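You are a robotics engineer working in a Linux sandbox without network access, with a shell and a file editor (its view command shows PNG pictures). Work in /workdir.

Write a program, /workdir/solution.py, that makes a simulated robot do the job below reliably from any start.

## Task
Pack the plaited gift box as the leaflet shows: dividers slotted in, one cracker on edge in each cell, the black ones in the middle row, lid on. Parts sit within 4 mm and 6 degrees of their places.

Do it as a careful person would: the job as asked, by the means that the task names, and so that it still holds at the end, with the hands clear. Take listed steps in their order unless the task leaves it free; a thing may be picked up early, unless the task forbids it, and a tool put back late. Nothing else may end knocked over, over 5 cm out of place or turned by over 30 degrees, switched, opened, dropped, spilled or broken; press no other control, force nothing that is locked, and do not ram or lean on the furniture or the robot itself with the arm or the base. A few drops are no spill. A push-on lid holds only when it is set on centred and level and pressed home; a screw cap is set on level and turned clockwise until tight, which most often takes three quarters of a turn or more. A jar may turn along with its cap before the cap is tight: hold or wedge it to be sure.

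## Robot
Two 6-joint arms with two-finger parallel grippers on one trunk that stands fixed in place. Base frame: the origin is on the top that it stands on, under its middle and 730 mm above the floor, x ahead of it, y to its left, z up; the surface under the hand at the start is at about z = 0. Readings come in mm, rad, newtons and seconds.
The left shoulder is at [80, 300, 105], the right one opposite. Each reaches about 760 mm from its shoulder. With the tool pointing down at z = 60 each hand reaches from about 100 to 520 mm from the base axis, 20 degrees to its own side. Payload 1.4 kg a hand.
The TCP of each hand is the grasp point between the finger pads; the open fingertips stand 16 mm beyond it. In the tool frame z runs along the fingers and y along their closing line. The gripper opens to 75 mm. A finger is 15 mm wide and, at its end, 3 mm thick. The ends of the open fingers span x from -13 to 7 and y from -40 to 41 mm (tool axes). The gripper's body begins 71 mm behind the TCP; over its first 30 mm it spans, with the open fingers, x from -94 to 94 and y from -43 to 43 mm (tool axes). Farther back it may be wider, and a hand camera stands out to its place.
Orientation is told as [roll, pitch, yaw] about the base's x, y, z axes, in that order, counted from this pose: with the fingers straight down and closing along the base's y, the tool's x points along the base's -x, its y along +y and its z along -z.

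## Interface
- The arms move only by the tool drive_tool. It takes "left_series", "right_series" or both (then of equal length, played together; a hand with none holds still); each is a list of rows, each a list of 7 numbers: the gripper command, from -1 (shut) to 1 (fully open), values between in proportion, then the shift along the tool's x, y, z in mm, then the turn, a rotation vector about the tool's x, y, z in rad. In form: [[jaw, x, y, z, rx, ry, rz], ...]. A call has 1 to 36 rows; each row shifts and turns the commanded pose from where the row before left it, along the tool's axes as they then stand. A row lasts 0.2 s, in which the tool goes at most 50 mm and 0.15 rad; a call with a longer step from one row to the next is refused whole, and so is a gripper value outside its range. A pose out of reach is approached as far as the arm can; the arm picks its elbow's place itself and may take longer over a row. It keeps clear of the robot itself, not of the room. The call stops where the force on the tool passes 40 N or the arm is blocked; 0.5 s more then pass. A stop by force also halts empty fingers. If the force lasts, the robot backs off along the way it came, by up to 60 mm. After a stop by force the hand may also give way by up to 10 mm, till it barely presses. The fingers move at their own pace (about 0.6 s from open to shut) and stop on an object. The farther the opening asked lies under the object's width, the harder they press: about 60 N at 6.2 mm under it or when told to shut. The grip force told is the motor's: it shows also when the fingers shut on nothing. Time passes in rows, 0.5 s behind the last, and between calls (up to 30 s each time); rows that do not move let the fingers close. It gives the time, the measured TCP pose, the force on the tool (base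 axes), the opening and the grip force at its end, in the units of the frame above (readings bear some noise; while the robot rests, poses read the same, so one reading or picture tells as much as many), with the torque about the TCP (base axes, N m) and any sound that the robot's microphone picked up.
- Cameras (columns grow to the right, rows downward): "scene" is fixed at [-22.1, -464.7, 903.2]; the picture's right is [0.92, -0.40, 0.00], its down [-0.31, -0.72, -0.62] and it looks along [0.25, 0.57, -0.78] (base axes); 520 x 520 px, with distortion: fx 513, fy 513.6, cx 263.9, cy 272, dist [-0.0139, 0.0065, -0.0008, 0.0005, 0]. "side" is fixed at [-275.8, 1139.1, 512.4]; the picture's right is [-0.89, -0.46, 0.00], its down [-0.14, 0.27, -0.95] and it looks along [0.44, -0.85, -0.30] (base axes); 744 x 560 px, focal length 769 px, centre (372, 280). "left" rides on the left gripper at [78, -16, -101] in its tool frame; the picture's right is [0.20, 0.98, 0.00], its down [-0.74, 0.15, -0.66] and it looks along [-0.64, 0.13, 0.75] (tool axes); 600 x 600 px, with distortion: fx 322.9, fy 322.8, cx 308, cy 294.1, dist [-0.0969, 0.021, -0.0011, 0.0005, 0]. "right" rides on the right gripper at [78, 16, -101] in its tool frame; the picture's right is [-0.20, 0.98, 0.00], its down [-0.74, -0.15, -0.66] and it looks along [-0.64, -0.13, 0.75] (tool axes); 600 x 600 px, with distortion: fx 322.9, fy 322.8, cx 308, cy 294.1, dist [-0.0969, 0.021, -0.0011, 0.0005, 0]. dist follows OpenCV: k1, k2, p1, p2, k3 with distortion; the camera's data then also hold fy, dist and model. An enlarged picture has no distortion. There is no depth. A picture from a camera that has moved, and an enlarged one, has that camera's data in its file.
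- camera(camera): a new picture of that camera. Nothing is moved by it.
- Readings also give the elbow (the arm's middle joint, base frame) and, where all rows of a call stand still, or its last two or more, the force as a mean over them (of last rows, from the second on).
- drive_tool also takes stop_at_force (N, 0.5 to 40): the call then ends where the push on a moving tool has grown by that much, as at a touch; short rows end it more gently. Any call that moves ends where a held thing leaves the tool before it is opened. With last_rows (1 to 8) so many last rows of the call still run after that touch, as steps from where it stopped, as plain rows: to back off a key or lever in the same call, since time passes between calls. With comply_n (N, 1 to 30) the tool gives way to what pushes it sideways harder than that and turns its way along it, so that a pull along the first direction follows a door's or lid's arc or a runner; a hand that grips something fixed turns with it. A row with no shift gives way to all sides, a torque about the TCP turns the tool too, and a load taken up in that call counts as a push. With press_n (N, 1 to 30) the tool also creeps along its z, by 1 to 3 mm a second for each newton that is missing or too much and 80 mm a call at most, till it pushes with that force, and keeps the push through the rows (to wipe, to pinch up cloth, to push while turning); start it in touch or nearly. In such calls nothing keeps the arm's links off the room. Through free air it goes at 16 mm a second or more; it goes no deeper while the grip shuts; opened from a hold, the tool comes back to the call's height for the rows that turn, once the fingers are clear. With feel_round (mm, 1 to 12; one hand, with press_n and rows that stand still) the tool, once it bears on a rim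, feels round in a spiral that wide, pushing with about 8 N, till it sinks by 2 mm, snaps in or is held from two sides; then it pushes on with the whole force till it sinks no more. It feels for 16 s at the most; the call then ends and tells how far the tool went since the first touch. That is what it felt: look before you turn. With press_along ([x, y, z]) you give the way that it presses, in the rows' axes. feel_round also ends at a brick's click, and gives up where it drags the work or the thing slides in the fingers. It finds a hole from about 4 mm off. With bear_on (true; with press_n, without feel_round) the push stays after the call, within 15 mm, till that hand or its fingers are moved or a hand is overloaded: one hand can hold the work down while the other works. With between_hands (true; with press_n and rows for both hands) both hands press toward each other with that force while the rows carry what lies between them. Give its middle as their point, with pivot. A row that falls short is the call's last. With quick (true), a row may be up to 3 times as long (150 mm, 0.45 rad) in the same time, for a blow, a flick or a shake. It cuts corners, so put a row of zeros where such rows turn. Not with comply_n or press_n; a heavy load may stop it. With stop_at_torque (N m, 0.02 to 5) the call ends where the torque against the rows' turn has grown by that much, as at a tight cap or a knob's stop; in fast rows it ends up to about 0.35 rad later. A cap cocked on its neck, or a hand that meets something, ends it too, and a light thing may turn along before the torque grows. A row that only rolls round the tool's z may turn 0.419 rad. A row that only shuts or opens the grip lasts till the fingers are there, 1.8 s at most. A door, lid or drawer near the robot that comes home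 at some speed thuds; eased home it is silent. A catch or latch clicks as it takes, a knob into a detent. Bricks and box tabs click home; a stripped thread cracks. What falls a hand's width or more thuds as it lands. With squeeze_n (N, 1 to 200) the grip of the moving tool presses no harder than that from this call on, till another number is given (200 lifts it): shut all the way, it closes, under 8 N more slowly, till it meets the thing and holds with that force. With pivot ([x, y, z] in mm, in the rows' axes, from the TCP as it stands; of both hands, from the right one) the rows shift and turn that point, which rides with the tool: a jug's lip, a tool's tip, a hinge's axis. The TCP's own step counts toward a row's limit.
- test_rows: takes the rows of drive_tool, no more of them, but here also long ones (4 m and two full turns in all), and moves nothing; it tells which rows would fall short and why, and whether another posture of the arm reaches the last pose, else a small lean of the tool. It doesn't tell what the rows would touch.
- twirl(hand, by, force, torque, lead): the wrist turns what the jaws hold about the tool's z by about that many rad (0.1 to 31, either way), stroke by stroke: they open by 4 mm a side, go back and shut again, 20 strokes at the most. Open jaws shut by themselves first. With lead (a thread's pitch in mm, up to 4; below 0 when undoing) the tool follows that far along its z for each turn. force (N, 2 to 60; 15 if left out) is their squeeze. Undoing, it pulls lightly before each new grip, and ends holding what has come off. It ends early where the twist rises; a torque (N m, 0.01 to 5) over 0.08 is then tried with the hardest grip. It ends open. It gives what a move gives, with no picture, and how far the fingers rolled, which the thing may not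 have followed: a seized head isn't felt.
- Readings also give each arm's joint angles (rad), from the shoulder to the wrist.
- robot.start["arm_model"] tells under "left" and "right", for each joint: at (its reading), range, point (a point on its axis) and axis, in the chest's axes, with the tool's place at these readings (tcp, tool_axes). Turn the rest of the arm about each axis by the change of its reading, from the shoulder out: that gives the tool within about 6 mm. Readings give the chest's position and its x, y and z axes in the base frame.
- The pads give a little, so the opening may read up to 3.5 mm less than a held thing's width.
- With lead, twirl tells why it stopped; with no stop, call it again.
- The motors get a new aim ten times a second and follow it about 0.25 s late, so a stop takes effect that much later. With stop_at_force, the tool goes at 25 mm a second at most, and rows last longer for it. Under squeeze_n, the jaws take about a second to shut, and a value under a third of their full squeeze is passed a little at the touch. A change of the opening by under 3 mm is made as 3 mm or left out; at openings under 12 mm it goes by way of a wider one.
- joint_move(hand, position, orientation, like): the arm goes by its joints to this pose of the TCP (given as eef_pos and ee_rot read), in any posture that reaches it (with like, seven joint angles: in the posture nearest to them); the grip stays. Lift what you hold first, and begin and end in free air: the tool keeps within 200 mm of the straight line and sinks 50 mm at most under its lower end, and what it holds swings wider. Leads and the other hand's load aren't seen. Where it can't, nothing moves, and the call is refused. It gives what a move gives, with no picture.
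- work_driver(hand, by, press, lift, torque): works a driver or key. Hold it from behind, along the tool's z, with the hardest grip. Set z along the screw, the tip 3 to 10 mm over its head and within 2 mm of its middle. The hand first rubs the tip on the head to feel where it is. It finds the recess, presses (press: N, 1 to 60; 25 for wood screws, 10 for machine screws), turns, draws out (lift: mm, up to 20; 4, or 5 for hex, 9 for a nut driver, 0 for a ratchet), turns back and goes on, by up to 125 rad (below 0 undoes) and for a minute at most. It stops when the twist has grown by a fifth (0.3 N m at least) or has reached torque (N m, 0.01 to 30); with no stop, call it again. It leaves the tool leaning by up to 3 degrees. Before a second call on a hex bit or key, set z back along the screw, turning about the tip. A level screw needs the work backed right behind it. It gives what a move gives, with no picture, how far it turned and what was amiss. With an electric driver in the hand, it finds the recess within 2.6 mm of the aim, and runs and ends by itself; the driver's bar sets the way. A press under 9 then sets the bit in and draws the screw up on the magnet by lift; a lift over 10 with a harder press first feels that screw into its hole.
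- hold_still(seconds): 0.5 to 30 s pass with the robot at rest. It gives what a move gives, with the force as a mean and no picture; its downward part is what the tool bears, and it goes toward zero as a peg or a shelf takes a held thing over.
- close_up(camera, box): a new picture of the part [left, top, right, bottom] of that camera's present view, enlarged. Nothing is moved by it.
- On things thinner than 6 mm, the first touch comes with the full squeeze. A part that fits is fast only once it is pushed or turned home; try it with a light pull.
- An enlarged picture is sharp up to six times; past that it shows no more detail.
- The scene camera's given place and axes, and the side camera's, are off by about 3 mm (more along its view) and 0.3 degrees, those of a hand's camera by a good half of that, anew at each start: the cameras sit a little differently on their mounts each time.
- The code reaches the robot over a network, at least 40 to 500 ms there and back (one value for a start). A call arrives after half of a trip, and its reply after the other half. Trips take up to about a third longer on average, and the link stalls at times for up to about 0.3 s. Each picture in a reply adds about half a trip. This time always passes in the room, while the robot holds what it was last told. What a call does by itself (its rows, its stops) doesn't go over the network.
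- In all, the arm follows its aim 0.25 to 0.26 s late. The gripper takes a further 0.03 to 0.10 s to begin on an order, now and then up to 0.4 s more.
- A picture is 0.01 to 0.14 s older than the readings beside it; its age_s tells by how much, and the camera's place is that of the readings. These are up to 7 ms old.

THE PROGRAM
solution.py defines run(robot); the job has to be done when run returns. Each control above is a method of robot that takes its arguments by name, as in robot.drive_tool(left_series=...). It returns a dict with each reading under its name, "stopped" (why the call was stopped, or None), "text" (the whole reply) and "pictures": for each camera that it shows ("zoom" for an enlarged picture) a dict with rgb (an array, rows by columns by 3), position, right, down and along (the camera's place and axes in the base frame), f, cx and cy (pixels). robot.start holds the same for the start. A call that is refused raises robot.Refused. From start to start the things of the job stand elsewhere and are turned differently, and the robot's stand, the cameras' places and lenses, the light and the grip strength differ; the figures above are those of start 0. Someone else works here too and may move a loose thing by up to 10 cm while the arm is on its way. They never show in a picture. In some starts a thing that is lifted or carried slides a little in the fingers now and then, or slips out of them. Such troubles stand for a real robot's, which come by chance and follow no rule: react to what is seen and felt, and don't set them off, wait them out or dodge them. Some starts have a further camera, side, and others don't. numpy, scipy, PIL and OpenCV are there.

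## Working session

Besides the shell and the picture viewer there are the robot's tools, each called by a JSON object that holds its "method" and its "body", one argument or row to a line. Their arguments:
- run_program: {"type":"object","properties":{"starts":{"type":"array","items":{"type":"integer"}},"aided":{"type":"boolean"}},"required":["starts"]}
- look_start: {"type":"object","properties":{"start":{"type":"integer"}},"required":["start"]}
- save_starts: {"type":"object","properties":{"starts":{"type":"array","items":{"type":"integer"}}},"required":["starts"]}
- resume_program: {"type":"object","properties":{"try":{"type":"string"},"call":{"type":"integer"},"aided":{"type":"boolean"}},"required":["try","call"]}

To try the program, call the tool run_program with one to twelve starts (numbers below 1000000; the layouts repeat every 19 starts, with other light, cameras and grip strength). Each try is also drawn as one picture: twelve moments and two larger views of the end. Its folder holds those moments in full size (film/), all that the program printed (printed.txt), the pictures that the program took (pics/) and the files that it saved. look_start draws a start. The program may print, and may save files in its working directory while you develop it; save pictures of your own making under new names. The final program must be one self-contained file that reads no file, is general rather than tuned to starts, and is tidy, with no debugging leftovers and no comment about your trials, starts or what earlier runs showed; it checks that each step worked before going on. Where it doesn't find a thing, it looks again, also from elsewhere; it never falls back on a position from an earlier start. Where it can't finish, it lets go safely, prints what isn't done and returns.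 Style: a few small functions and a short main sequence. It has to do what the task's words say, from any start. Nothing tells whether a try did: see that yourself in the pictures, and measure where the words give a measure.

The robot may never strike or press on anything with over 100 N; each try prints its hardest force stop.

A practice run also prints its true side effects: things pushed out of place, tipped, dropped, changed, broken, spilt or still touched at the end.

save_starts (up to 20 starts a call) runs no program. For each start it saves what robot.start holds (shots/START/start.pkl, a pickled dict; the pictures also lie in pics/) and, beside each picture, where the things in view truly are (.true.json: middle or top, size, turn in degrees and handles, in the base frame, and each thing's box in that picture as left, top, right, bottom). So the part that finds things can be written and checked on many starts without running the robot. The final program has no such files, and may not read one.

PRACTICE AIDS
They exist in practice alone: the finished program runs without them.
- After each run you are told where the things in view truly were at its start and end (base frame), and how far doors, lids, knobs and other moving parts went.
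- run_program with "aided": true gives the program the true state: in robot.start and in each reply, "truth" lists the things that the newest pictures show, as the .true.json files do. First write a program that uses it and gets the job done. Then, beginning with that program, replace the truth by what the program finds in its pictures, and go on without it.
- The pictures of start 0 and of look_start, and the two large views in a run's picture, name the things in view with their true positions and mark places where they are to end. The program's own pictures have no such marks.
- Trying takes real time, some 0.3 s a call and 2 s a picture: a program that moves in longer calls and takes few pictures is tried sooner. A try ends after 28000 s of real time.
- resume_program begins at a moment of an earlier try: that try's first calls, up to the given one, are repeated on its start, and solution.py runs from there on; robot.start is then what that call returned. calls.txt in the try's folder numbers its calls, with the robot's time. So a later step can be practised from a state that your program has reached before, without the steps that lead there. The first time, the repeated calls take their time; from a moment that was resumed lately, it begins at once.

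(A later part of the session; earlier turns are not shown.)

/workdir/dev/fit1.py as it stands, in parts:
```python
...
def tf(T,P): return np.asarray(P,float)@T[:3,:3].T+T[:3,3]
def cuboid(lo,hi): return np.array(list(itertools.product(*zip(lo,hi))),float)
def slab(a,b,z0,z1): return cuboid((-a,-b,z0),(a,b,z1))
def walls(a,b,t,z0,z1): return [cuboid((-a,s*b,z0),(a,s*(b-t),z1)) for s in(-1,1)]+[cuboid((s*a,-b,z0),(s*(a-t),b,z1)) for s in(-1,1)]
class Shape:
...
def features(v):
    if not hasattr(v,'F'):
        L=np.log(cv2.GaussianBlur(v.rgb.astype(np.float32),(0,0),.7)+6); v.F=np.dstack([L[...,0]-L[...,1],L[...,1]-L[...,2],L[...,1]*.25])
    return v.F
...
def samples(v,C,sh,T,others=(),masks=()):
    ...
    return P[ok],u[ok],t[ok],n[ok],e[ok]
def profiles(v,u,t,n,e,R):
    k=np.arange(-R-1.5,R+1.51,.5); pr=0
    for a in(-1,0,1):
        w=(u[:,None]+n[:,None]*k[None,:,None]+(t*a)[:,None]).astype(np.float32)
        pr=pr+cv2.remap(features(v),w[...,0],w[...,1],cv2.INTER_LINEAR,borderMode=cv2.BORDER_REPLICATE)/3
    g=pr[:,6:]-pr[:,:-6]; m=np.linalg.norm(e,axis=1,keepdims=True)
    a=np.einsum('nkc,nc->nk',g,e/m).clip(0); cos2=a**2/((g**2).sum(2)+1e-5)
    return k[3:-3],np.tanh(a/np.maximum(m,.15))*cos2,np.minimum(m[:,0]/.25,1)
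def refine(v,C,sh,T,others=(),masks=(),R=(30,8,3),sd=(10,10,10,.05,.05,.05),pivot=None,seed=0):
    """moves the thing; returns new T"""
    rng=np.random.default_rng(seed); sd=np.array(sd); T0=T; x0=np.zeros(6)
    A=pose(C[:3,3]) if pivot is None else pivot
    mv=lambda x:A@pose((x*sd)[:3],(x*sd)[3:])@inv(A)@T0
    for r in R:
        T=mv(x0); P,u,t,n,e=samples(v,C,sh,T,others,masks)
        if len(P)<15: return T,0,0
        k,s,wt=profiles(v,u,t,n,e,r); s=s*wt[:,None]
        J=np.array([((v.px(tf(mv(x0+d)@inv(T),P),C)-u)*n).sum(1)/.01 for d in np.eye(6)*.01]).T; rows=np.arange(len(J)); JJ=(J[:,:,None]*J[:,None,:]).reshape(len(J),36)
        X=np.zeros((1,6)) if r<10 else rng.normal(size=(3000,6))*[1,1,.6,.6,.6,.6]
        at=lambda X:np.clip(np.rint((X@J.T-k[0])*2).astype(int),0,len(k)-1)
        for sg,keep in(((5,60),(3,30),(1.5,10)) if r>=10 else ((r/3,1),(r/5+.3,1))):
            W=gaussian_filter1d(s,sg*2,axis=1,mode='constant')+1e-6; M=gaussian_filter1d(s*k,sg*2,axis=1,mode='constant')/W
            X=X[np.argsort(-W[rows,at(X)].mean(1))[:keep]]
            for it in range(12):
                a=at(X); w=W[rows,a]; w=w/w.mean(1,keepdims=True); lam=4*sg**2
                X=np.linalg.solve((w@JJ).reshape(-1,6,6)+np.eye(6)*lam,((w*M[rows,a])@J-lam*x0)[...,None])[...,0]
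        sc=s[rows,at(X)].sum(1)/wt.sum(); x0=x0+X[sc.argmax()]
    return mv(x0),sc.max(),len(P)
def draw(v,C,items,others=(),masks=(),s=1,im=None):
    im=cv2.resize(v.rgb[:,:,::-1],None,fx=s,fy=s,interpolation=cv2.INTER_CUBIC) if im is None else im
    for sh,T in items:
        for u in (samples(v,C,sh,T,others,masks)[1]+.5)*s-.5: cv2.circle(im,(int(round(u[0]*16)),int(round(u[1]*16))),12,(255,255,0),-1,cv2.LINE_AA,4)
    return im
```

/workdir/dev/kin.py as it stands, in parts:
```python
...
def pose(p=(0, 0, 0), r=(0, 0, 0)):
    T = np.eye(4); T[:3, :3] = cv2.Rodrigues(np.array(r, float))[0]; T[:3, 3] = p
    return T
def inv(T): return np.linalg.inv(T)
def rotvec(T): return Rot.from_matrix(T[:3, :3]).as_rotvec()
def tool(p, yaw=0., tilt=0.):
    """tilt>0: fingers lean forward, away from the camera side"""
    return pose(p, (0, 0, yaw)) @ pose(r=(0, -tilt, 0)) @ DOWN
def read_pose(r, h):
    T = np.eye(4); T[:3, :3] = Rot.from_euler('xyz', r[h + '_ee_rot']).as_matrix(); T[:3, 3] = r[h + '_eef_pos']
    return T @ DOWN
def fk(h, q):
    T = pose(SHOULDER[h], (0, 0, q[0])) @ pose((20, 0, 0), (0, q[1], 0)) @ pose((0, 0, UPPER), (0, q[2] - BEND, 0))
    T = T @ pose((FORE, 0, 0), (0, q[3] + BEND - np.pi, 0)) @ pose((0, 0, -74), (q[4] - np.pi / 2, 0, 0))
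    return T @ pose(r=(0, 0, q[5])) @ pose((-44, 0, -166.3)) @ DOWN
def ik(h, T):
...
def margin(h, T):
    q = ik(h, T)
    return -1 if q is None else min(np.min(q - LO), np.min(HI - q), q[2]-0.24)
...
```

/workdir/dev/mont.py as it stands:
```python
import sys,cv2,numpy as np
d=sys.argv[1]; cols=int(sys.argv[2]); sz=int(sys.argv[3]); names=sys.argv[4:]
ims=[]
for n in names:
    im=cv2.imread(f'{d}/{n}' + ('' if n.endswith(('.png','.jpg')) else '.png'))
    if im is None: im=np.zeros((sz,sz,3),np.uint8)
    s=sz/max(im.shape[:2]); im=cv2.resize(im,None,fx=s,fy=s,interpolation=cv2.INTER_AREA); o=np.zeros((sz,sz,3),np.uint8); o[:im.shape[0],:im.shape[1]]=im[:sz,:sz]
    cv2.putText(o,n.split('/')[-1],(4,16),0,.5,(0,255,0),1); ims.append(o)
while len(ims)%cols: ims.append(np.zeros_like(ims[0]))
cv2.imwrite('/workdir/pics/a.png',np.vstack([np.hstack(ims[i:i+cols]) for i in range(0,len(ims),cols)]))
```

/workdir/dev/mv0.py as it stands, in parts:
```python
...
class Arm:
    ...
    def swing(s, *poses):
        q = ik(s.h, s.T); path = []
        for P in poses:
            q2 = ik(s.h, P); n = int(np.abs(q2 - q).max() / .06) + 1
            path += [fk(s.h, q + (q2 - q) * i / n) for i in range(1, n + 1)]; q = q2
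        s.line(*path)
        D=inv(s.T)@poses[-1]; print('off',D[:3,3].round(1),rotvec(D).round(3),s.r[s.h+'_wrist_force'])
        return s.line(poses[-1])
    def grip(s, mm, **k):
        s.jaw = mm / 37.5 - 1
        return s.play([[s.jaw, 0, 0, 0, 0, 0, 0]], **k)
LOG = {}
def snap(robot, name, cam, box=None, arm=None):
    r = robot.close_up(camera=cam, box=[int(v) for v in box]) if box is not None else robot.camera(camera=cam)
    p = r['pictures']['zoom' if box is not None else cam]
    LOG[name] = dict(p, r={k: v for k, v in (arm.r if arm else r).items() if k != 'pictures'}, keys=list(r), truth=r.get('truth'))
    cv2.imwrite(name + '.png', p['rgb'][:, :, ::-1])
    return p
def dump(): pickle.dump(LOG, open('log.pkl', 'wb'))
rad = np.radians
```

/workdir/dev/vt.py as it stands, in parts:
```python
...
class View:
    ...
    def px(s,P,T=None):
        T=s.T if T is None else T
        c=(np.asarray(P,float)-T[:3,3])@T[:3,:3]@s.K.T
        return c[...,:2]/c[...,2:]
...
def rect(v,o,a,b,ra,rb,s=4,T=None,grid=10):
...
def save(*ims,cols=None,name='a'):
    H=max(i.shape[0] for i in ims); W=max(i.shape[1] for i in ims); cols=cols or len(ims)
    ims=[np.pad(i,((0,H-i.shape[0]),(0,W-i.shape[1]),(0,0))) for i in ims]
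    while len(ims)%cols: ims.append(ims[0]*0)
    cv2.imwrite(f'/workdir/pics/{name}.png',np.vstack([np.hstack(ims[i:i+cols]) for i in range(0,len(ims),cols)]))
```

View /workdir/pics/a.png

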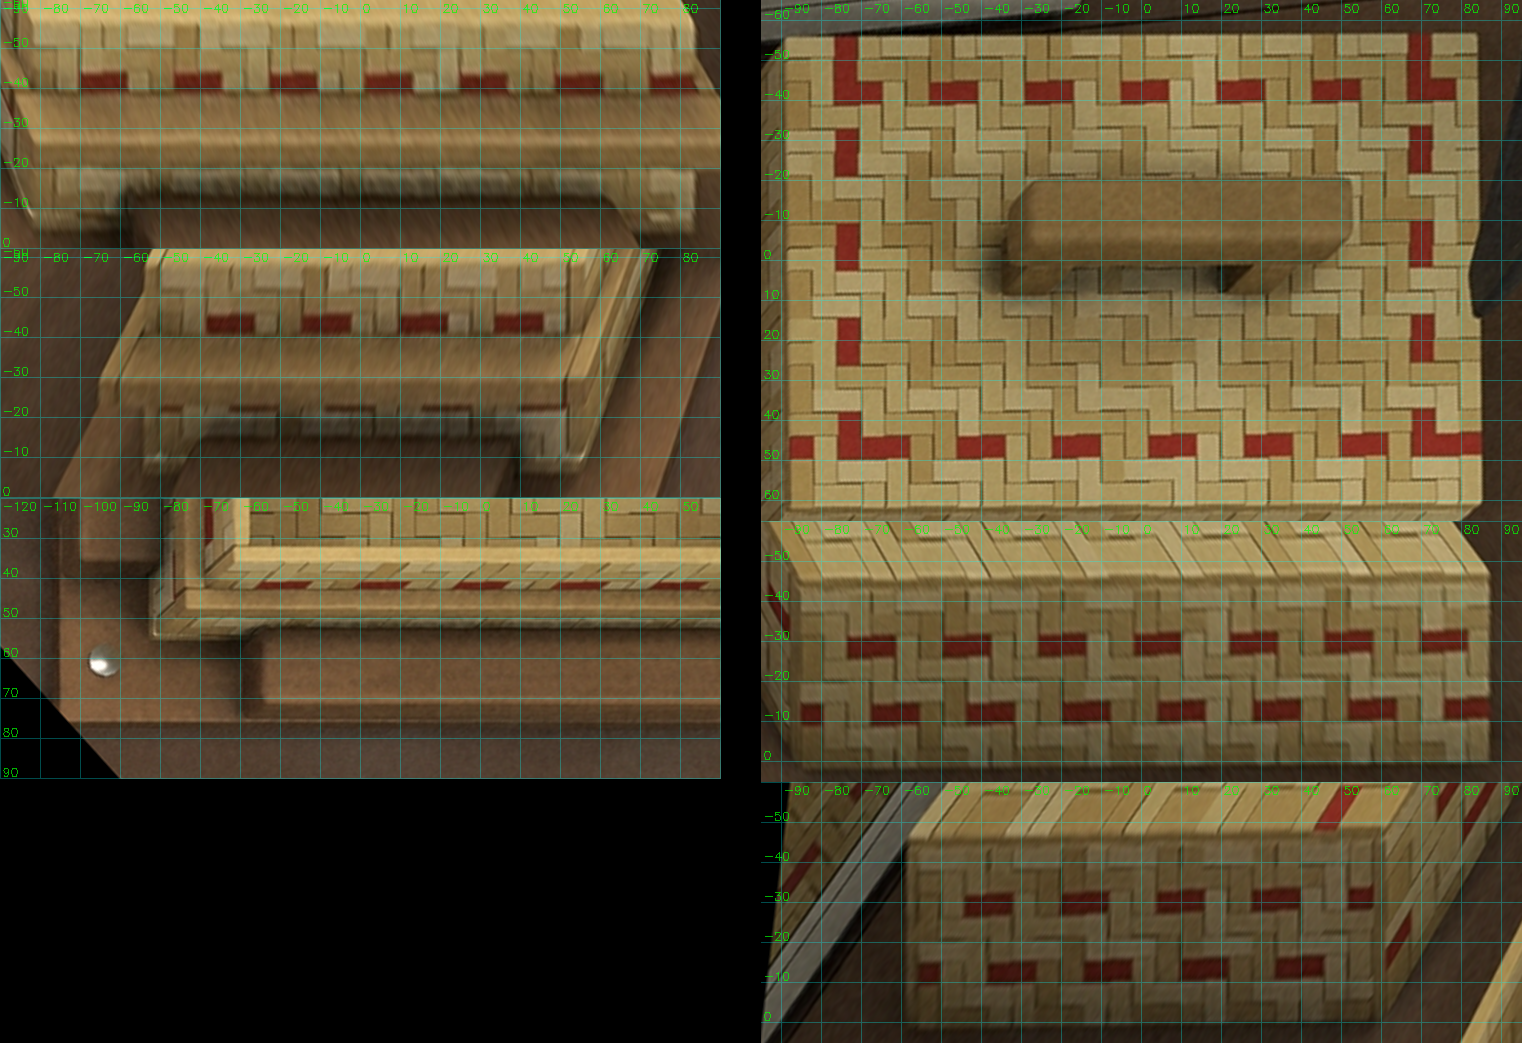

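```bash
cd /workdir/dev; cat > ex2.py <<'E'
def zoom_on(robot,name,arm,P,half):
    p=LOG['last']; C=arm.T@LOG['mount'+arm.h]; c=(np.array(P)-C[:3,3])@C[:3,:3]; u=c[:2]/c[2]*322.9+[308,294]; r=half/c[2]*322.9
    u=np.clip(u,r,600-r); snap(robot,name,arm.h,[u[0]-r,u[1]-r,u[0]+r,u[1]+r],arm=arm)
def run(robot):
    L = Arm(robot, 'left'); R=Arm(robot,'right'); LOG['last']=0
    for a in(L,R):
        p=robot.start['pictures'][a.h]; C=np.eye(4); C[:3,:4]=np.c_[p['right'],p['down'],p['along'],p['position']]; LOG['mount'+a.h]=inv(a.T)@C
    def go(a,n,p,yaw,t,P=None,half=110):
        T=tool(p,rad(yaw),rad(t)); print(n,round(margin(a.h,T),2),end=' ')
        if margin(a.h,T)<0: return
        a.swing(T)
        if P is None: snap(robot,n,a.h,[100,0,500,400],arm=a)
        else: zoom_on(robot,n,a,P,half)
    go(R,'l0',(433,-200,150),102,20,(433,-148,40))
    go(R,'l1',(433,-160,120),102,0,(433,-148,40))
    go(R,'l2',(400,-200,130),12,10,(433,-148,40))
    go(R,'l3',(360,-190,110),40,10,(433,-148,40))
    go(R,'l4',(330,-170,100),12,25,(433,-148,50),60)
    go(R,'l5',(410,-290,100),92,25,(433,-148,50),60)
    for i,(p,y,t) in enumerate([((280,0,140),90,15),((300,20,110),90,15),((250,30,120),45,10),((240,40,130),20,15),((280,40,110),60,20)]): go(R,'br%d'%i,p,y,t,(290,70,30))
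    go(R,'home',(300,-300,160),0,0)
    for i,(p,y,t) in enumerate([((449,350,110),-95,10),((380,300,110),-5,5),((340,300,90),-5,20),((400,340,110),-50,10),((400,250,110),40,10)]): go(L,'d%d'%i,p,y,t,(449,294,25),100)
    zoom_on(robot,'dz',L,(411,297,25),40)
    for i,(p,y,t) in enumerate([((202,254,130),-73,0),((202,300,120),-73,10),((190,254,130),17,0),((190,290,120),-30,0)]): go(L,'s%d'%i,p,y,t,(202,254,30),95)
    for i,(p,y,t) in enumerate([((290,100,130),-90,0),((260,120,110),-70,10),((240,70,120),0,0),((300,110,140),-110,10),((230,100,140),-30,10)]): go(L,'bl%d'%i,p,y,t,(290,70,30))
    go(L,'g0',(305,60,90),-90,0,(305,-6,35),30)
    zoom_on(robot,'g1',L,(305,140,40),25)
    go(L,'f75',(400,160,150),0,30)
    for mm in(40,20,0):
        L.grip(mm); snap(robot,'f%d'%mm,'left',arm=L); print(L.r['left_opening'])
    L.swing(tool((300,200,150),rad(-45),0))
    for c in('scene','side'):
        p=robot.start['pictures'][c]; x=(L.T[:3,3]+[0,0,70]-p['position'])@np.c_[p['right'],p['down'],p['along']]; u=x[:2]/x[2]*p['f']+[p['cx'],p['cy']]; r=130/x[2]*p['f']
        snap(robot,'hand'+c,c,[u[0]-r,u[1]-r,u[0]+r,u[1]+r],arm=L)
    L.swing(tool((300,200,150),rad(60),0))
    for c in('scene','side'):
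        p=robot.start['pictures'][c]; x=(L.T[:3,3]+[0,0,70]-p['position'])@np.c_[p['right'],p['down'],p['along']]; u=x[:2]/x[2]*p['f']+[p['cx'],p['cy']]; r=130/x[2]*p['f']
        snap(robot,'hand2'+c,c,[u[0]-r,u[1]-r,u[0]+r,u[1]+r],arm=L)
    dump()
E
cat kin.py mv0.py ex2.py > ../solution.py; sed -i "s/print('off',D.*//" ../solution.py
```

```text
(no output)
```

{"method": "run_program", "body": {
  "starts": [0]
}}

```text
start 0: the program ran to its end; ended at 152 s after 97 calls; force stops 0; side effects: none; picture: runs/005_start0/film.png
truly, at the start (base frame, mm): plaited lid middle [433.0, -148.0, 36.0], turned -78.0 degrees; long cream divider middle [449.0, 294.0, 27.0], turned -95.0 degrees; long cream divider middle [487.0, 290.0, 27.0], turned -95.0 degrees; short brown divider middle [411.0, 297.0, 27.0], turned -95.0 degrees; black fried cracker middle [149.0, 237.0, 38.0], turned -73.0 degrees; yellow fried cracker middle [202.0, 254.0, 38.0], turned -73.0 degrees; pink fried cracker middle [255.0, 271.0, 38.0], turned -73.0 degrees; pink fried cracker middle [134.0, -159.0, 38.0], turned -60.0 degrees; black fried cracker middle [183.0, -131.0, 38.0], turned -60.0 degrees; yellow fried cracker middle [231.0, -102.0, 38.0], turned -60.0 degrees; slotted block middle [449.0, 294.0, 9.0], turned -95.0 degrees; orange crank wheel middle [308.0, 445.0, 23.0], turned -90.0 degrees; cooling stand middle [202.0, 254.0, 17.0], turned -73.0 degrees; clear lid middle [445.0, 490.0, 13.0], turned -90.0 degrees; brass bush middle [235.0, 470.0, 5.0], turned -90.0 degrees; plaited gift box middle [290.0, 70.0, 32.0], turned -90.0 degrees
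truly, at the end (base frame, mm): plaited lid middle [433.0, -148.0, 36.0], turned -78.0 degrees; long cream divider middle [449.0, 294.0, 27.0], turned -95.0 degrees; long cream divider middle [487.0, 290.0, 27.0], turned -95.0 degrees; short brown divider middle [411.0, 297.0, 27.0], turned -95.0 degrees; black fried cracker middle [149.0, 237.0, 38.0], turned -73.0 degrees; yellow fried cracker middle [202.0, 254.0, 38.0], turned -73.0 degrees; pink fried cracker middle [255.0, 271.0, 38.0], turned -73.0 degrees; pink fried cracker middle [134.0, -159.0, 38.0], turned -60.0 degrees; black fried cracker middle [183.0, -131.0, 38.0], turned -60.0 degrees; yellow fried cracker middle [231.0, -102.0, 38.0], turned -60.0 degrees; cooling stand middle [202.0, 254.0, 17.0], turned -73.0 degrees; plaited gift box middle [290.0, 70.0, 32.0], turned -90.0 degrees; slotted block middle [449.0, 294.0, 9.0], turned -95.0 degrees; cooling stand middle [183.0, -131.0, 17.0], turned -60.0 degrees; orange crank wheel middle [308.0, 445.0, 23.0], turned -90.0 degrees; brass bush middle [235.0, 470.0, 5.0], turned -90.0 degrees
l0 -0.01 l1 0.09 l2 0.3 l3 0.41 l4 0.75 l5 0.21 br0 0.3 br1 0.38 br2 0.3 br3 0.3 br4 0.56 home 0.08 d0 0.11 d1 0.32 d2 0.7 d3 0.32 d4 0.34 s0 0.13 s1 0.15 s2 0.13 s3 0.16 bl0 0.17 bl1 0.42 bl2 0.22 bl3 0.19 bl4 0.31 g0 0.28 f75 0.63 40.0
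20.0
0.0
```

```bash
cd /workdir/dev; python3 mont.py ../runs/005_start0 4 400 l4 l5 d2 dz g0 g1 f0 f20 handscene handside hand2scene hand2side
```

```text
(no output)
```

View /workdir/pics/a.png

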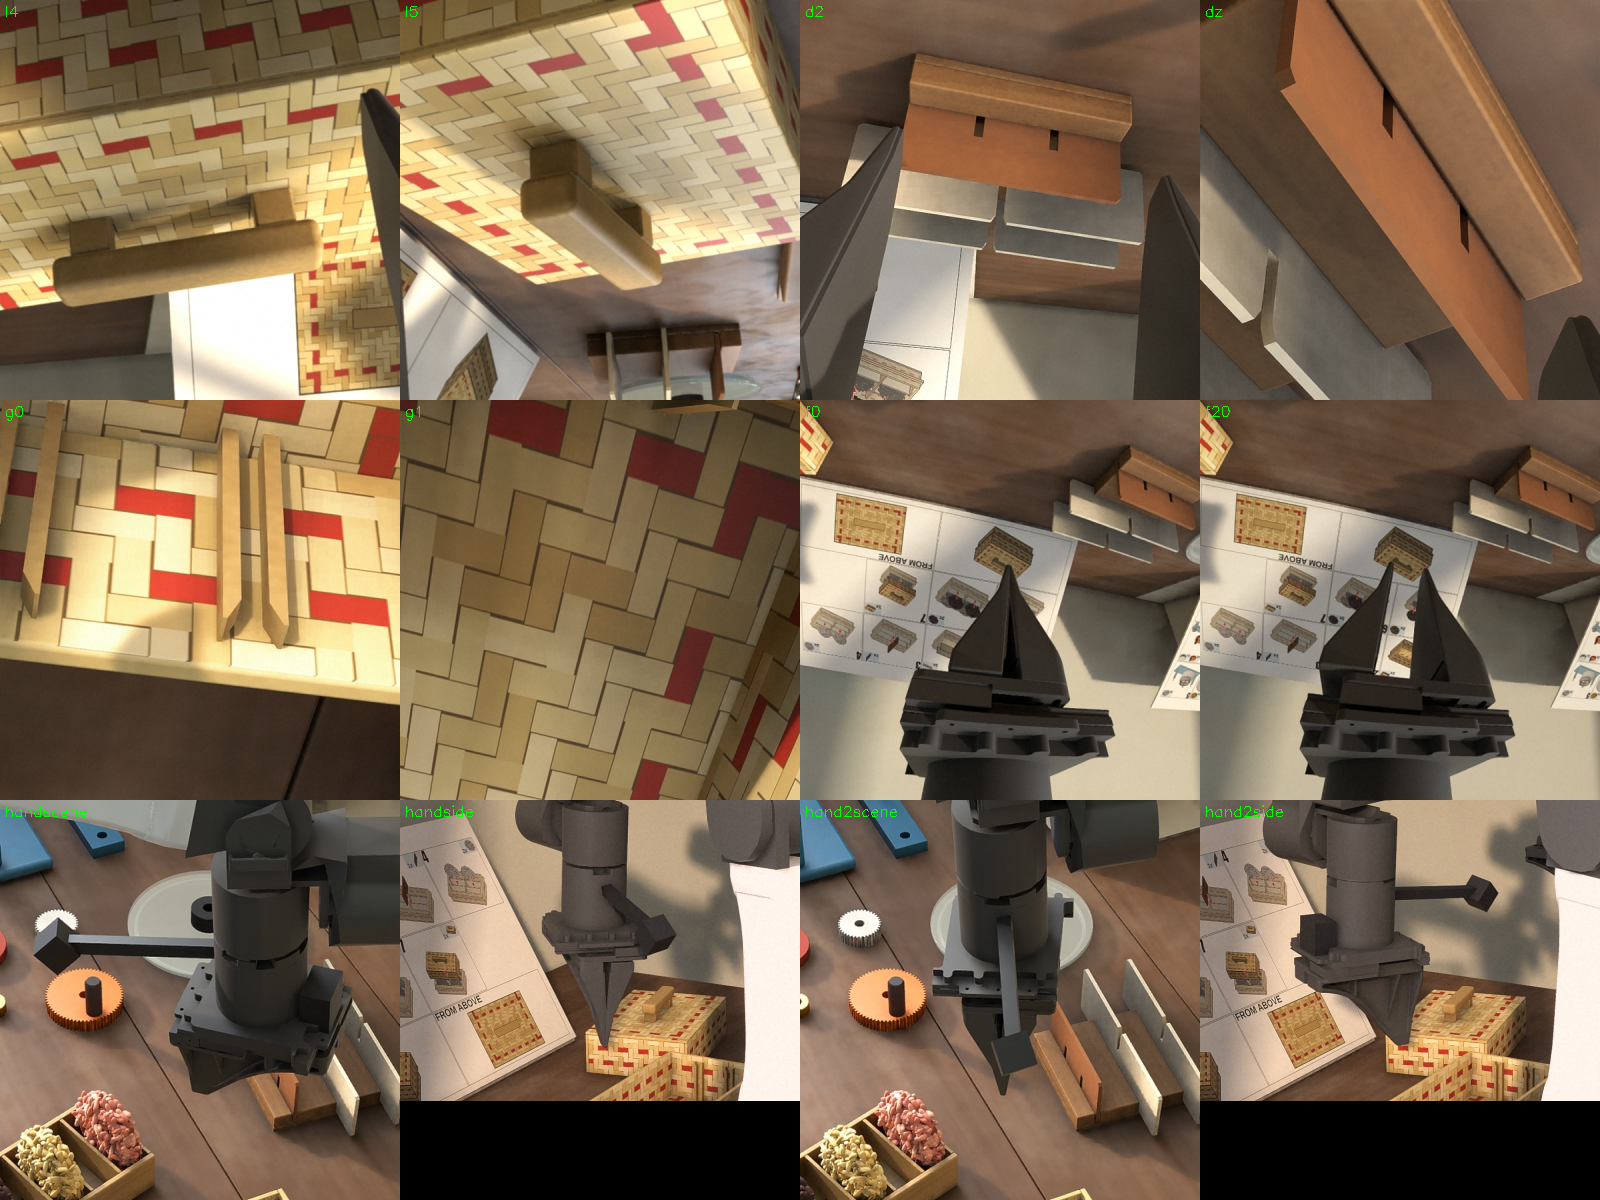

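```bash
cd /workdir/dev; python3 - <<'E'
s=open('fit1.py').read()
a=s.index('def profiles'); b=s.index('def draw')
s=s[:a]+'''def profiles(v,u,t,n,e,R):
    k=np.arange(-R-1,R+1.01,.5); pr=0
    for a in(-1,0,1):
        w=(u[:,None]+n[:,None]*k[None,:,None]+(t*a*.7)[:,None]).astype(np.float32)
        pr=pr+cv2.remap(features(v),w[...,0],w[...,1],cv2.INTER_LINEAR,borderMode=cv2.BORDER_REPLICATE)/3
    g=pr[:,4:]-pr[:,:-4]; m=np.linalg.norm(e,axis=1,keepdims=True)
    a=np.einsum('nkc,nc->nk',g,e/m).clip(0); cos2=a**2/((g**2).sum(2)+1e-5)
    return k[2:-2],a,np.tanh(2*a/np.maximum(m,.15))*cos2,np.minimum(m[:,0]/.25,1)
def refine(v,C,sh,T,others=(),masks=(),R=(30,6,3),sd=(10,10,10,.05,.05,.05),pivot=None,seed=0):
    """moves the thing; returns new T"""
    rng=np.random.default_rng(seed); sd=np.array(sd); T0=T; x0=np.zeros(6)
    A=pose(C[:3,3]) if pivot is None else pivot
    mv=lambda x:A@pose((x*sd)[:3],(x*sd)[3:])@inv(A)@T0
    for r in R:
        T=mv(x0); P,u,t,n,e=samples(v,C,sh,T,others,masks)
        if len(P)<15: return T,0,0
        k,a,s,wt=profiles(v,u,t,n,e,r); s=s*wt[:,None]
        J=np.array([((v.px(tf(mv(x0+d)@inv(T),P),C)-u)*n).sum(1)/.01 for d in np.eye(6)*.01]).T; rows=np.arange(len(J)); JJ=(J[:,:,None]*J[:,None,:]).reshape(len(J),36)
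        at=lambda X:np.clip(np.rint((X@J.T-k[0])*2).astype(int),0,len(k)-1)
        if r>=10:
            X=rng.normal(size=(3000,6))*[1,1,.6,.6,.6,.6]
            for sg,keep in((5,60),(3,30),(1.5,10)):
                W=gaussian_filter1d(s,sg*2,axis=1,mode='constant')+1e-6; M=gaussian_filter1d(s*k,sg*2,axis=1,mode='constant')/W
                X=X[np.argsort(-W[rows,at(X)].mean(1))[:keep]]
                for it in range(12):
                    i=at(X); w=W[rows,i]; w=w/w.mean(1,keepdims=True); lam=4*sg**2
                    X=np.linalg.solve((w@JJ).reshape(-1,6,6)+np.eye(6)*lam,((w*M[rows,i])@J-lam*x0)[...,None])[...,0]
            x=X[s[rows,at(X)].sum(1).argmax()]
        else:
            peak=(a[:,1:-1]>=a[:,2:])&(a[:,1:-1]>a[:,:-2]); q=s[:,1:-1]*peak
            kk=k[1:-1]+.25*(a[:,2:]-a[:,:-2])/np.maximum(2*a[:,1:-1]-a[:,2:]-a[:,:-2],1e-6)*peak; x=np.zeros(6)
            for sg in np.repeat(np.geomspace(r/2,.7,4),3):
                w=q**2/(1+((kk-(J@x)[:,None])/sg)**2)**2; i=w.argmax(1); w=w[rows,i]; y=kk[rows,i]
                x=np.linalg.solve((w@JJ).reshape(6,6)+np.eye(6),(w*y)@J-x0)
            refine.last=(P,u,n,y-J@x,w)
        sc=s[rows,at(x)].sum()/wt.sum(); x0=x0+x
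    return mv(x0),sc,len(P)
'''+s[b:]
open('fit1.py','w').write(s)
E
cat > models0.py <<'E'
from fit1 import *
def weave(corner,u,v,nu,nv,phase=1,both=False):
    corner,u,v=np.array(corner,float),np.array(u,float)/nu,np.array(v,float)/nv; out=[]
    def tile(i,j,w,h):
        if i+w<=nu: out.append(np.array([corner+u*(i+a*w)+v*(j+b*h) for a,b in((0,0),(1,0),(1,1),(0,1))]))
    for j in(2,nv-3):
        for i in range(nu):
            if (i-j)%4==phase and (not both or 2<i<nu-4): tile(i,j,2,1)
    for i in(2,nu-3)*both:
        for j in range(3,nv-4):
            if (i-j-1)%4==(phase+2)%4: tile(i,j,1,2)
    return out
def mkbox(fz=10,bz=40,bt=5,a=83,b=55,t=4,ja=105,jb=77,ba=88,bb=60,z0=6,z1=58):
    T=weave((-a,-b,fz),(2*a,0,0),(0,2*b,0),28,18,3,True); up=(0,0,z1-z0)
    for s in(1,-1):
        T+=weave((-a*s,(b-t)*s,z0),(2*a*s,0,0),up,28,8)+weave(((a-t)*s,(b-t)*s,z0),(0,-2*(b-t)*s,0),up,17,8)
        T+=weave((-a*s,-b*s,z0),(2*a*s,0,0),up,28,8)+weave((-a*s,(b-t)*s,z0),(0,-2*(b-t)*s,0),up,17,8)
    return Shape([(c,'straw') for c in walls(a,b,t,6,58)+walls(ba,bb,5,bz-bt,bz)+[slab(82,54,6,fz)]]+[(slab(ja,jb,0,6),'jig')],T)
def mklid(h=46,hs=44,a=87,b=59,t=3,ha=40,hb=7,h0=57,h1=71,fx=28,fa=6):
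    T=weave((-a,-b,h),(2*a,0,0),(0,2*b,0),29,20,1,True); up=(0,0,hs)
    for s in(1,-1): T+=weave((-a*s,-b*s,0),(2*a*s,0,0),up,29,8)+weave((-a*s,(b-t)*s,0),(0,-2*(b-t)*s,0),up,19,8)
    return Shape([(slab(a,b,0,h),'straw'),(slab(ha,hb,h0,h1),'wood')]+[(slab(fa,hb-1,h,h0)+[s*fx,0,0],'wood') for s in(-1,1)],T)
def finger(s,o):
    p=[(x,s*(o/2+y),z) for x,y,z in [(9,-1,18),(-14,-1,18),(9,5,18),(-14,5,18),(8,-1,-72),(-90,-1,-72),(8,30,-72),(-90,30,-72)]]
    return np.array(p,float)
def mkhand(o): return Shape([(finger(1,o),'hand'),(finger(-1,o),'hand'),(cuboid((-94,-70,-200),(12,70,-68)),'hand')])
E
cat > t4.py <<'E'
from models0 import *
LOG=pickle.load(open('../runs/005_start0/log.pkl','rb')); LOG.update({'o'+k:v for k,v in pickle.load(open('../runs/004_start0/log.pkl','rb')).items()})
HAND=mkhand(75)
def calib(mk,names,B,params,arm):
    V={n:View(LOG[n]) for n in names}; H={n:[(HAND,read_pose(LOG[n]['r'],arm(n)))] for n in names}
    sh=mk(); TT={n:refine(V[n],V[n].T,sh,B,masks=H[n],R=(50,6,3))[0] for n in names}
    def ev(kw,keep=False):
        sh=mk(**kw); tot=0
        for n in names:
            T,sc,m=refine(V[n],V[n].T,sh,TT[n],masks=H[n],R=(3,)); tot+=refine.last[4].sum()
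            if keep: TT[n]=T
        return tot
    kw={k:v for k,v in params.items()}
    for rnd in range(2):
        for k in params:
            vals=kw[k]+np.array([-2,-1,-.5,0,.5,1,2])*(1 if rnd==0 else .5); sc=[ev({**kw,k:x}) for x in vals]; kw[k]=float(vals[np.argmax(sc)]); ev(kw,True)
        print(kw,round(max(sc)))
    sh=mk(**kw); out={}
    for n in names:
        v=V[n]; T,sc,m=refine(v,v.T,sh,TT[n],masks=H[n],R=(3,)); C=B@inv(T)@v.T; out[n]=C; h=arm(n); Tm=read_pose(LOG[n]['r'],h); Tt=C@inv(v.T)@Tm
        print(n,round(sc,2),m,'dp',Tt[:3,3]-Tm[:3,3],'dr',np.degrees(rotvec(Tt@inv(Tm))),'q',ik(h,Tm))
    return out
o=calib(mkbox,['br%d'%i for i in range(5)]+['bl%d'%i for i in range(5)]+['ob1','ob1z','ob7','ob7z'],pose((290,70,0),(0,0,-np.pi/2)),dict(fz=10,bz=40,t=4,ja=105,jb=77,ba=88,bb=60,a=83,b=55),lambda n:'right' if n[:2]=='br' else 'left')
o.update(calib(mklid,['l1','l2','l3','l4','l5'],pose((433,-148,0),(0,0,np.radians(-78))),dict(h=46,hs=44,a=87,b=59),lambda n:'right'))
pickle.dump(o,open('c5.pkl','wb'))
E
time python3 t4.py
```

```text
{'fz': 9.5, 'bz': 41.0, 't': 4.0, 'ja': 104.5, 'jb': 78.0, 'ba': 88.5, 'bb': 60.0, 'a': 83.0, 'b': 55.0} 1077
{'fz': 9.5, 'bz': 40.75, 't': 3.75, 'ja': 104.5, 'jb': 78.0, 'ba': 88.25, 'bb': 60.0, 'a': 83.0, 'b': 55.0} 1095
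br0 0.32 822 dp [-4.63  1.   -5.28] dr [0.39 0.52 1.1 ] q [0.94 0.33 1.36 1.24 1.72 0.62]
br1 0.34 725 dp [-5.22  1.36 -5.53] dr [0.32 0.61 1.28] q [0.93 0.44 1.33 1.16 1.72 0.63]
br2 0.29 853 dp [-4.31  1.87 -6.12] dr [0.19 1.05 1.01] q [ 1.04  0.44  1.3   1.24  1.53 -0.25]
br3 0.22 825 dp [-8.65  3.64 -6.9 ] dr [-0.15  0.08  1.12] q [ 1.08  0.38  1.33  1.24  1.39 -0.72]
br4 0.25 879 dp [-5.54  2.25 -5.71] dr [-0.05  0.48  1.62] q [0.99 0.36 1.46 0.98 1.58 0.05]
bl0 0.49 641 dp [-4.86 -5.1   2.91] dr [-1.94 -2.43  0.99] q [-0.81  0.24  1.53  1.37  1.57 -0.75]
bl1 0.32 724 dp [-5.54 -4.68  4.45] dr [-1.64 -2.65  0.92] q [-0.76 -0.    1.87  1.12  1.49 -0.46]
bl2 0.31 711 dp [-4.99 -9.57  2.92] dr [-2.13 -2.79  1.15] q [-0.8   0.18  1.65  1.31  1.57  0.8 ]
bl3 0.41 804 dp [-1.7  -2.61  4.12] dr [-1.38 -2.19  0.83] q [-0.71  0.14  1.6   1.35  1.4  -1.21]
bl4 0.33 854 dp [-6.85 -7.54  3.64] dr [-2.21 -2.71  1.24] q [-0.85 -0.03  1.78  1.23  1.62  0.32]
ob1 0.53 526 dp [-4.22 -4.98  2.04] dr [-1.95 -2.37  1.04] q [-0.88  0.33  1.42  1.4   1.58 -0.7 ]
ob1z 0.52 581 dp [-4.18 -4.29  2.75] dr [-2.24 -2.32  1.05] q [-0.88  0.33  1.42  1.4   1.58 -0.7 ]
ob7 0.41 826 dp [-3.63 -7.32  1.82] dr [-1.87 -3.07  1.05] q [-0.7   0.33  1.5   1.31  1.57  0.7 ]
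ob7z 0.39 743 dp [-3.58 -6.75  2.44] dr [-1.95 -2.86  0.97] q [-0.7   0.33  1.5   1.31  1.57  0.7 ]
{'h': 46.5, 'hs': 44.5, 'a': 87.0, 'b': 59.0} 243
{'h': 46.5, 'hs': 44.75, 'a': 87.25, 'b': 59.0} 243
l1 0.52 343 dp [-2.1   1.45 -6.75] dr [1.66 0.32 0.93] q [0.46 0.55 1.14 1.45 1.57 1.32]
l2 0.49 481 dp [-2.07  3.88 -4.29] dr [1.45 0.09 1.65] q [ 0.29  0.32  1.41  1.23  1.56 -0.07]
l3 0.46 413 dp [-2.16  1.45 -4.69] dr [ 1.22 -0.07  1.21] q [0.37 0.18 1.67 1.13 1.63 0.32]
l4 0.16 227 dp [-13.55   0.27   6.15] dr [0.12 1.96 1.2 ] q [ 0.48 -0.12  2.05  0.78  1.46 -0.24]
l5 0.37 315 dp [-0.12  2.66 -3.04] dr [ 1.39 -1.2   1.16] q [-0.06  0.31  1.54  1.32  2.01  1.68]
real	0m22.528s
user	0m23.717s
sys	0m0.303s
```

```bash
cd /workdir/dev; cat > t5.py <<'E'
from models0 import *
from scipy.optimize import least_squares
LOG=pickle.load(open('../runs/005_start0/log.pkl','rb')); LOG.update({'o'+k:v for k,v in pickle.load(open('../runs/004_start0/log.pkl','rb')).items()})
CC=pickle.load(open('c5.pkl','rb')); HAND=mkhand(75); BOX=mkbox(fz=9.5,bz=40.5,jb=78); B=pose((290,70,0),(0,0,-np.pi/2))
for n in ['ob0','ob2','ob3','ob4','ob5','ob6','ob8','os0']:
    v=View(LOG[n]); T,sc,m=refine(v,v.T,BOX,B,masks=[(HAND,read_pose(LOG[n]['r'],'left'))],R=(40,6,3)); CC[n]=B@inv(T)@v.T
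for h,names in [('left',[n for n in CC if n[:2] in('bl','ob','os')]),('right',[n for n in CC if n[:2]=='br']+['l1','l2','l3','l5'])]:
    D=[(ik(h,read_pose(LOG[n]['r'],h)),inv(read_pose(LOG[n]['r'],h))@View(LOG[n]).T,CC[n]) for n in names]
    def res(x,prior=True):
        out=[]
        for q,M,C in D:
            Tm=fk(h,q+np.radians(x[:6])); Tt=C@inv(pose(x[6:9],np.radians(x[9:12]))@M)
            out.append(np.r_[Tt[:3,3]-Tm[:3,3],np.degrees(rotvec(Tt@inv(Tm)))*2])
        return np.r_[np.ravel(out),x/np.r_[[2]*6,[1.5]*3,[.2]*3]*.5] if prior else np.array(out)*[1,1,1,.5,.5,.5]
    x=least_squares(res,np.zeros(12)).x; print(h,x)
    for n,r in zip(names,res(x,False)): print(n,r)
E
python3 t5.py
```

```text
left [-1.72 -1.1  -0.06 -1.14  1.28  2.51  4.43 -0.25  1.84  0.49 -0.63 -0.09]
bl0 [-2.31 -1.78 -1.   -0.41 -0.45  0.09]
bl1 [-2.86 -0.93  1.86  0.02 -0.78 -0.02]
bl2 [ 0.37 -0.97  0.57 -0.81  0.34  0.21]
bl3 [-1.09  0.09  0.56 -0.5  -0.73 -0.03]
bl4 [-1.97 -1.57  1.45 -0.12 -0.2   0.26]
ob1 [-0.78 -1.41 -2.15 -0.28 -0.41  0.15]
ob1z [-0.74 -0.72 -1.42 -0.57 -0.36  0.16]
ob7 [ 1.54  2.24 -1.14 -0.8   0.12  0.12]
ob7z [ 1.6   2.81 -0.54 -0.88  0.33  0.04]
ob0 [ 2.07  1.04 -0.98  0.11  0.9   0.34]
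ob2 [-0.99  0.53  0.78 -0.05 -0.6  -0.04]
ob3 [ 0.51 -0.2  -0.38  0.18 -0.87  0.35]
ob4 [-1.13 -3.42 -0.68 -0.12 -0.11  0.22]
ob5 [ 0.24 -2.24 -2.03 -0.03  0.07 -0.07]
ob6 [-1.21  0.87  0.15 -1.08  0.47 -0.14]
ob8 [-0.48 -3.14 -1.1  -0.2  -0.11 -0.  ]
os0 [ 2.19 19.03  5.11 -2.31  1.93 -1.06]
right [ 0.13  0.33  0.45 -0.6   1.27  0.99  2.5   1.58  0.81  0.28 -0.16 -0.03]
br0 [-0.71 -0.3   0.07 -0.37 -0.07 -0.21]
br1 [-1.1   0.23 -0.01 -0.44  0.04 -0.03]
br2 [ 1.49 -0.04 -1.   -0.1   0.32 -0.3 ]
br3 [-2.61  0.67 -1.46 -0.13 -0.78 -0.17]
br4 [-0.22  0.69 -0.05 -0.39 -0.01  0.19]
l1 [-0.66 -0.53 -0.81  0.38 -0.17 -0.22]
l2 [ 0.85 -0.97  0.77  0.71 -0.17  0.33]
l3 [ 1.23 -2.02  0.33  0.36 -0.27 -0.09]
l5 [-0.14  0.06  1.98 -0.07 -0.62  0.28]
```

```bash
cd /workdir/dev; cat >> models0.py <<'E'
def plate(outline,t=1.5): return np.array([(x,y,z) for x,z in outline for y in(-t,t)],float)
def long_parts(): return [(plate([(s*x,z) for x,z in[(2,0),(75,0),(78,3),(78,41),(75,44),(5,44),(2,40)]]),'cream') for s in(-1,1)]+[(slab(2,1.5,0,22),'cream')]
def short_parts(): return [(slab(50,1.5,22,44),'brown'),(slab(15.5,1.5,0,22),'brown')]+[(cuboid((19.5*s,-1.5,0),(50*s,1.5,22)),'brown') for s in(-1,1)]
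def shift(parts,d): return [(c+d,m) for c,m in parts]
def mkrack(): return Shape([(slab(50,55,0,17),'block')]+shift(long_parts(),[0,0,5])+shift(long_parts(),[0,38,5])+shift(short_parts(),[0,-38,5]))
def disc(m,r=33,t=11): return [(plate([(r*np.cos(a),r*np.sin(a)) for a in np.arange(12)*np.pi/6+np.pi/12],t),m)]
def stand_parts(t=3): return [(c,'wood') for c in walls(40,72,t,0,34)+[slab(39,71,0,5)]+[slab(39,1.5,0,34)+[0,y,0] for y in(-42,-14,14,42)]]
def mkstand(order): return Shape(stand_parts()+sum([shift(disc(m),[0,y,38.5]) for m,y in zip(order,(-56,0,56))],[]))
E
cat > t6.py <<'E'
from models0 import *
LOG=pickle.load(open('../runs/005_start0/log.pkl','rb')); CC=pickle.load(open('c5.pkl','rb')); HAND=mkhand(75)
X,Y,Z=np.eye(3); ims=[]
def cam(n,sh,B):
    v=View(LOG[n]); Tm=read_pose(LOG[n]['r'],'left'); Tt=fk('left',ik('left',Tm)+np.radians([-1.72,-1.1,-0.06,-1.14,1.28,2.51])); C=Tt@pose([4.43,-.25,1.84],np.radians([.49,-.63,-.09]))@inv(Tm)@v.T
    T,sc,m=refine(v,C,sh,B,masks=[(HAND,Tt)],R=(30,6,3),sd=(5,5,5,.02,.02,.02)); print(n,round(sc,2),m,(inv(B)@T)[:3,3],np.degrees(rotvec(inv(B)@T))); ims.append(cv2.resize(draw(v,C,[(sh,T)]),(400,400),interpolation=cv2.INTER_AREA)); return v,inv(T)@C
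RACK=mkrack(); ST=mkstand(['black','yellow','pink']); o={}
for n in['d0','d1','d2','d3','d4']: o[n]=cam(n,RACK,pose((449,294,0),(0,0,np.radians(-95))))
for n in['s0','s1','s2','s3']: o[n]=cam(n,ST,pose((202,254,0),(0,0,np.radians(-73))))
save(*ims[1:],cols=4,name='b')
R=lambda n,p,a,b,ra,rb,s=4:rect(o[n][0],p,a,b,ra,rb,s,o[n][1])
L=lambda n,p,a,b,ra,rb,s=4:rect(View(LOG[n]),p,a,b,ra,rb,s,inv(pose((433,-148,0),(0,0,np.radians(-78))))@CC[n])
save(np.vstack([R('d1',(0,-1.5,5),X,-Z,(-90,90),(-50,5)),R('d1',(0,-39.5,5),X,-Z,(-90,90),(-50,5)),L('l2',(0,-7,0),X,-Z,(-90,90),(-80,-40)),L('l1',(-40,0,0),Y,-Z,(-90,90),(-80,-40))]),np.vstack([R('s0',(0,0,34),Y,X,(-90,90),(-50,50)),R('s2',(0,0,34),Y,X,(-90,90),(-50,50))]))
E
python3 t6.py
```

```text
d0 0.55 584 [9.31 2.57 1.3 ] [-2.04 -0.35 -0.25]
d1 0.52 425 [8.06 2.19 0.43] [-0.83 -0.03 -0.27]
d2 0.54 395 [ 6.47  4.61 -3.04] [-0.34 -0.49 -0.17]
d3 0.52 481 [ 7.84  3.   -0.14] [-1.2  -0.66 -0.11]
d4 0.57 497 [6.99 2.85 0.74] [-0.33  0.57 -0.42]
s0 0.23 585 [-2.11  1.91 -1.52] [-0.45  0.53  0.35]
s1 0.3 503 [ 2.12 -0.13 -3.49] [-1.52  0.01  0.41]
s2 0.25 586 [ 1.82  0.17 -3.41] [-0.42 -0.45  0.04]
s3 0.29 598 [-0.13  0.92 -2.3 ] [-0.14  0.25  0.77]
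```

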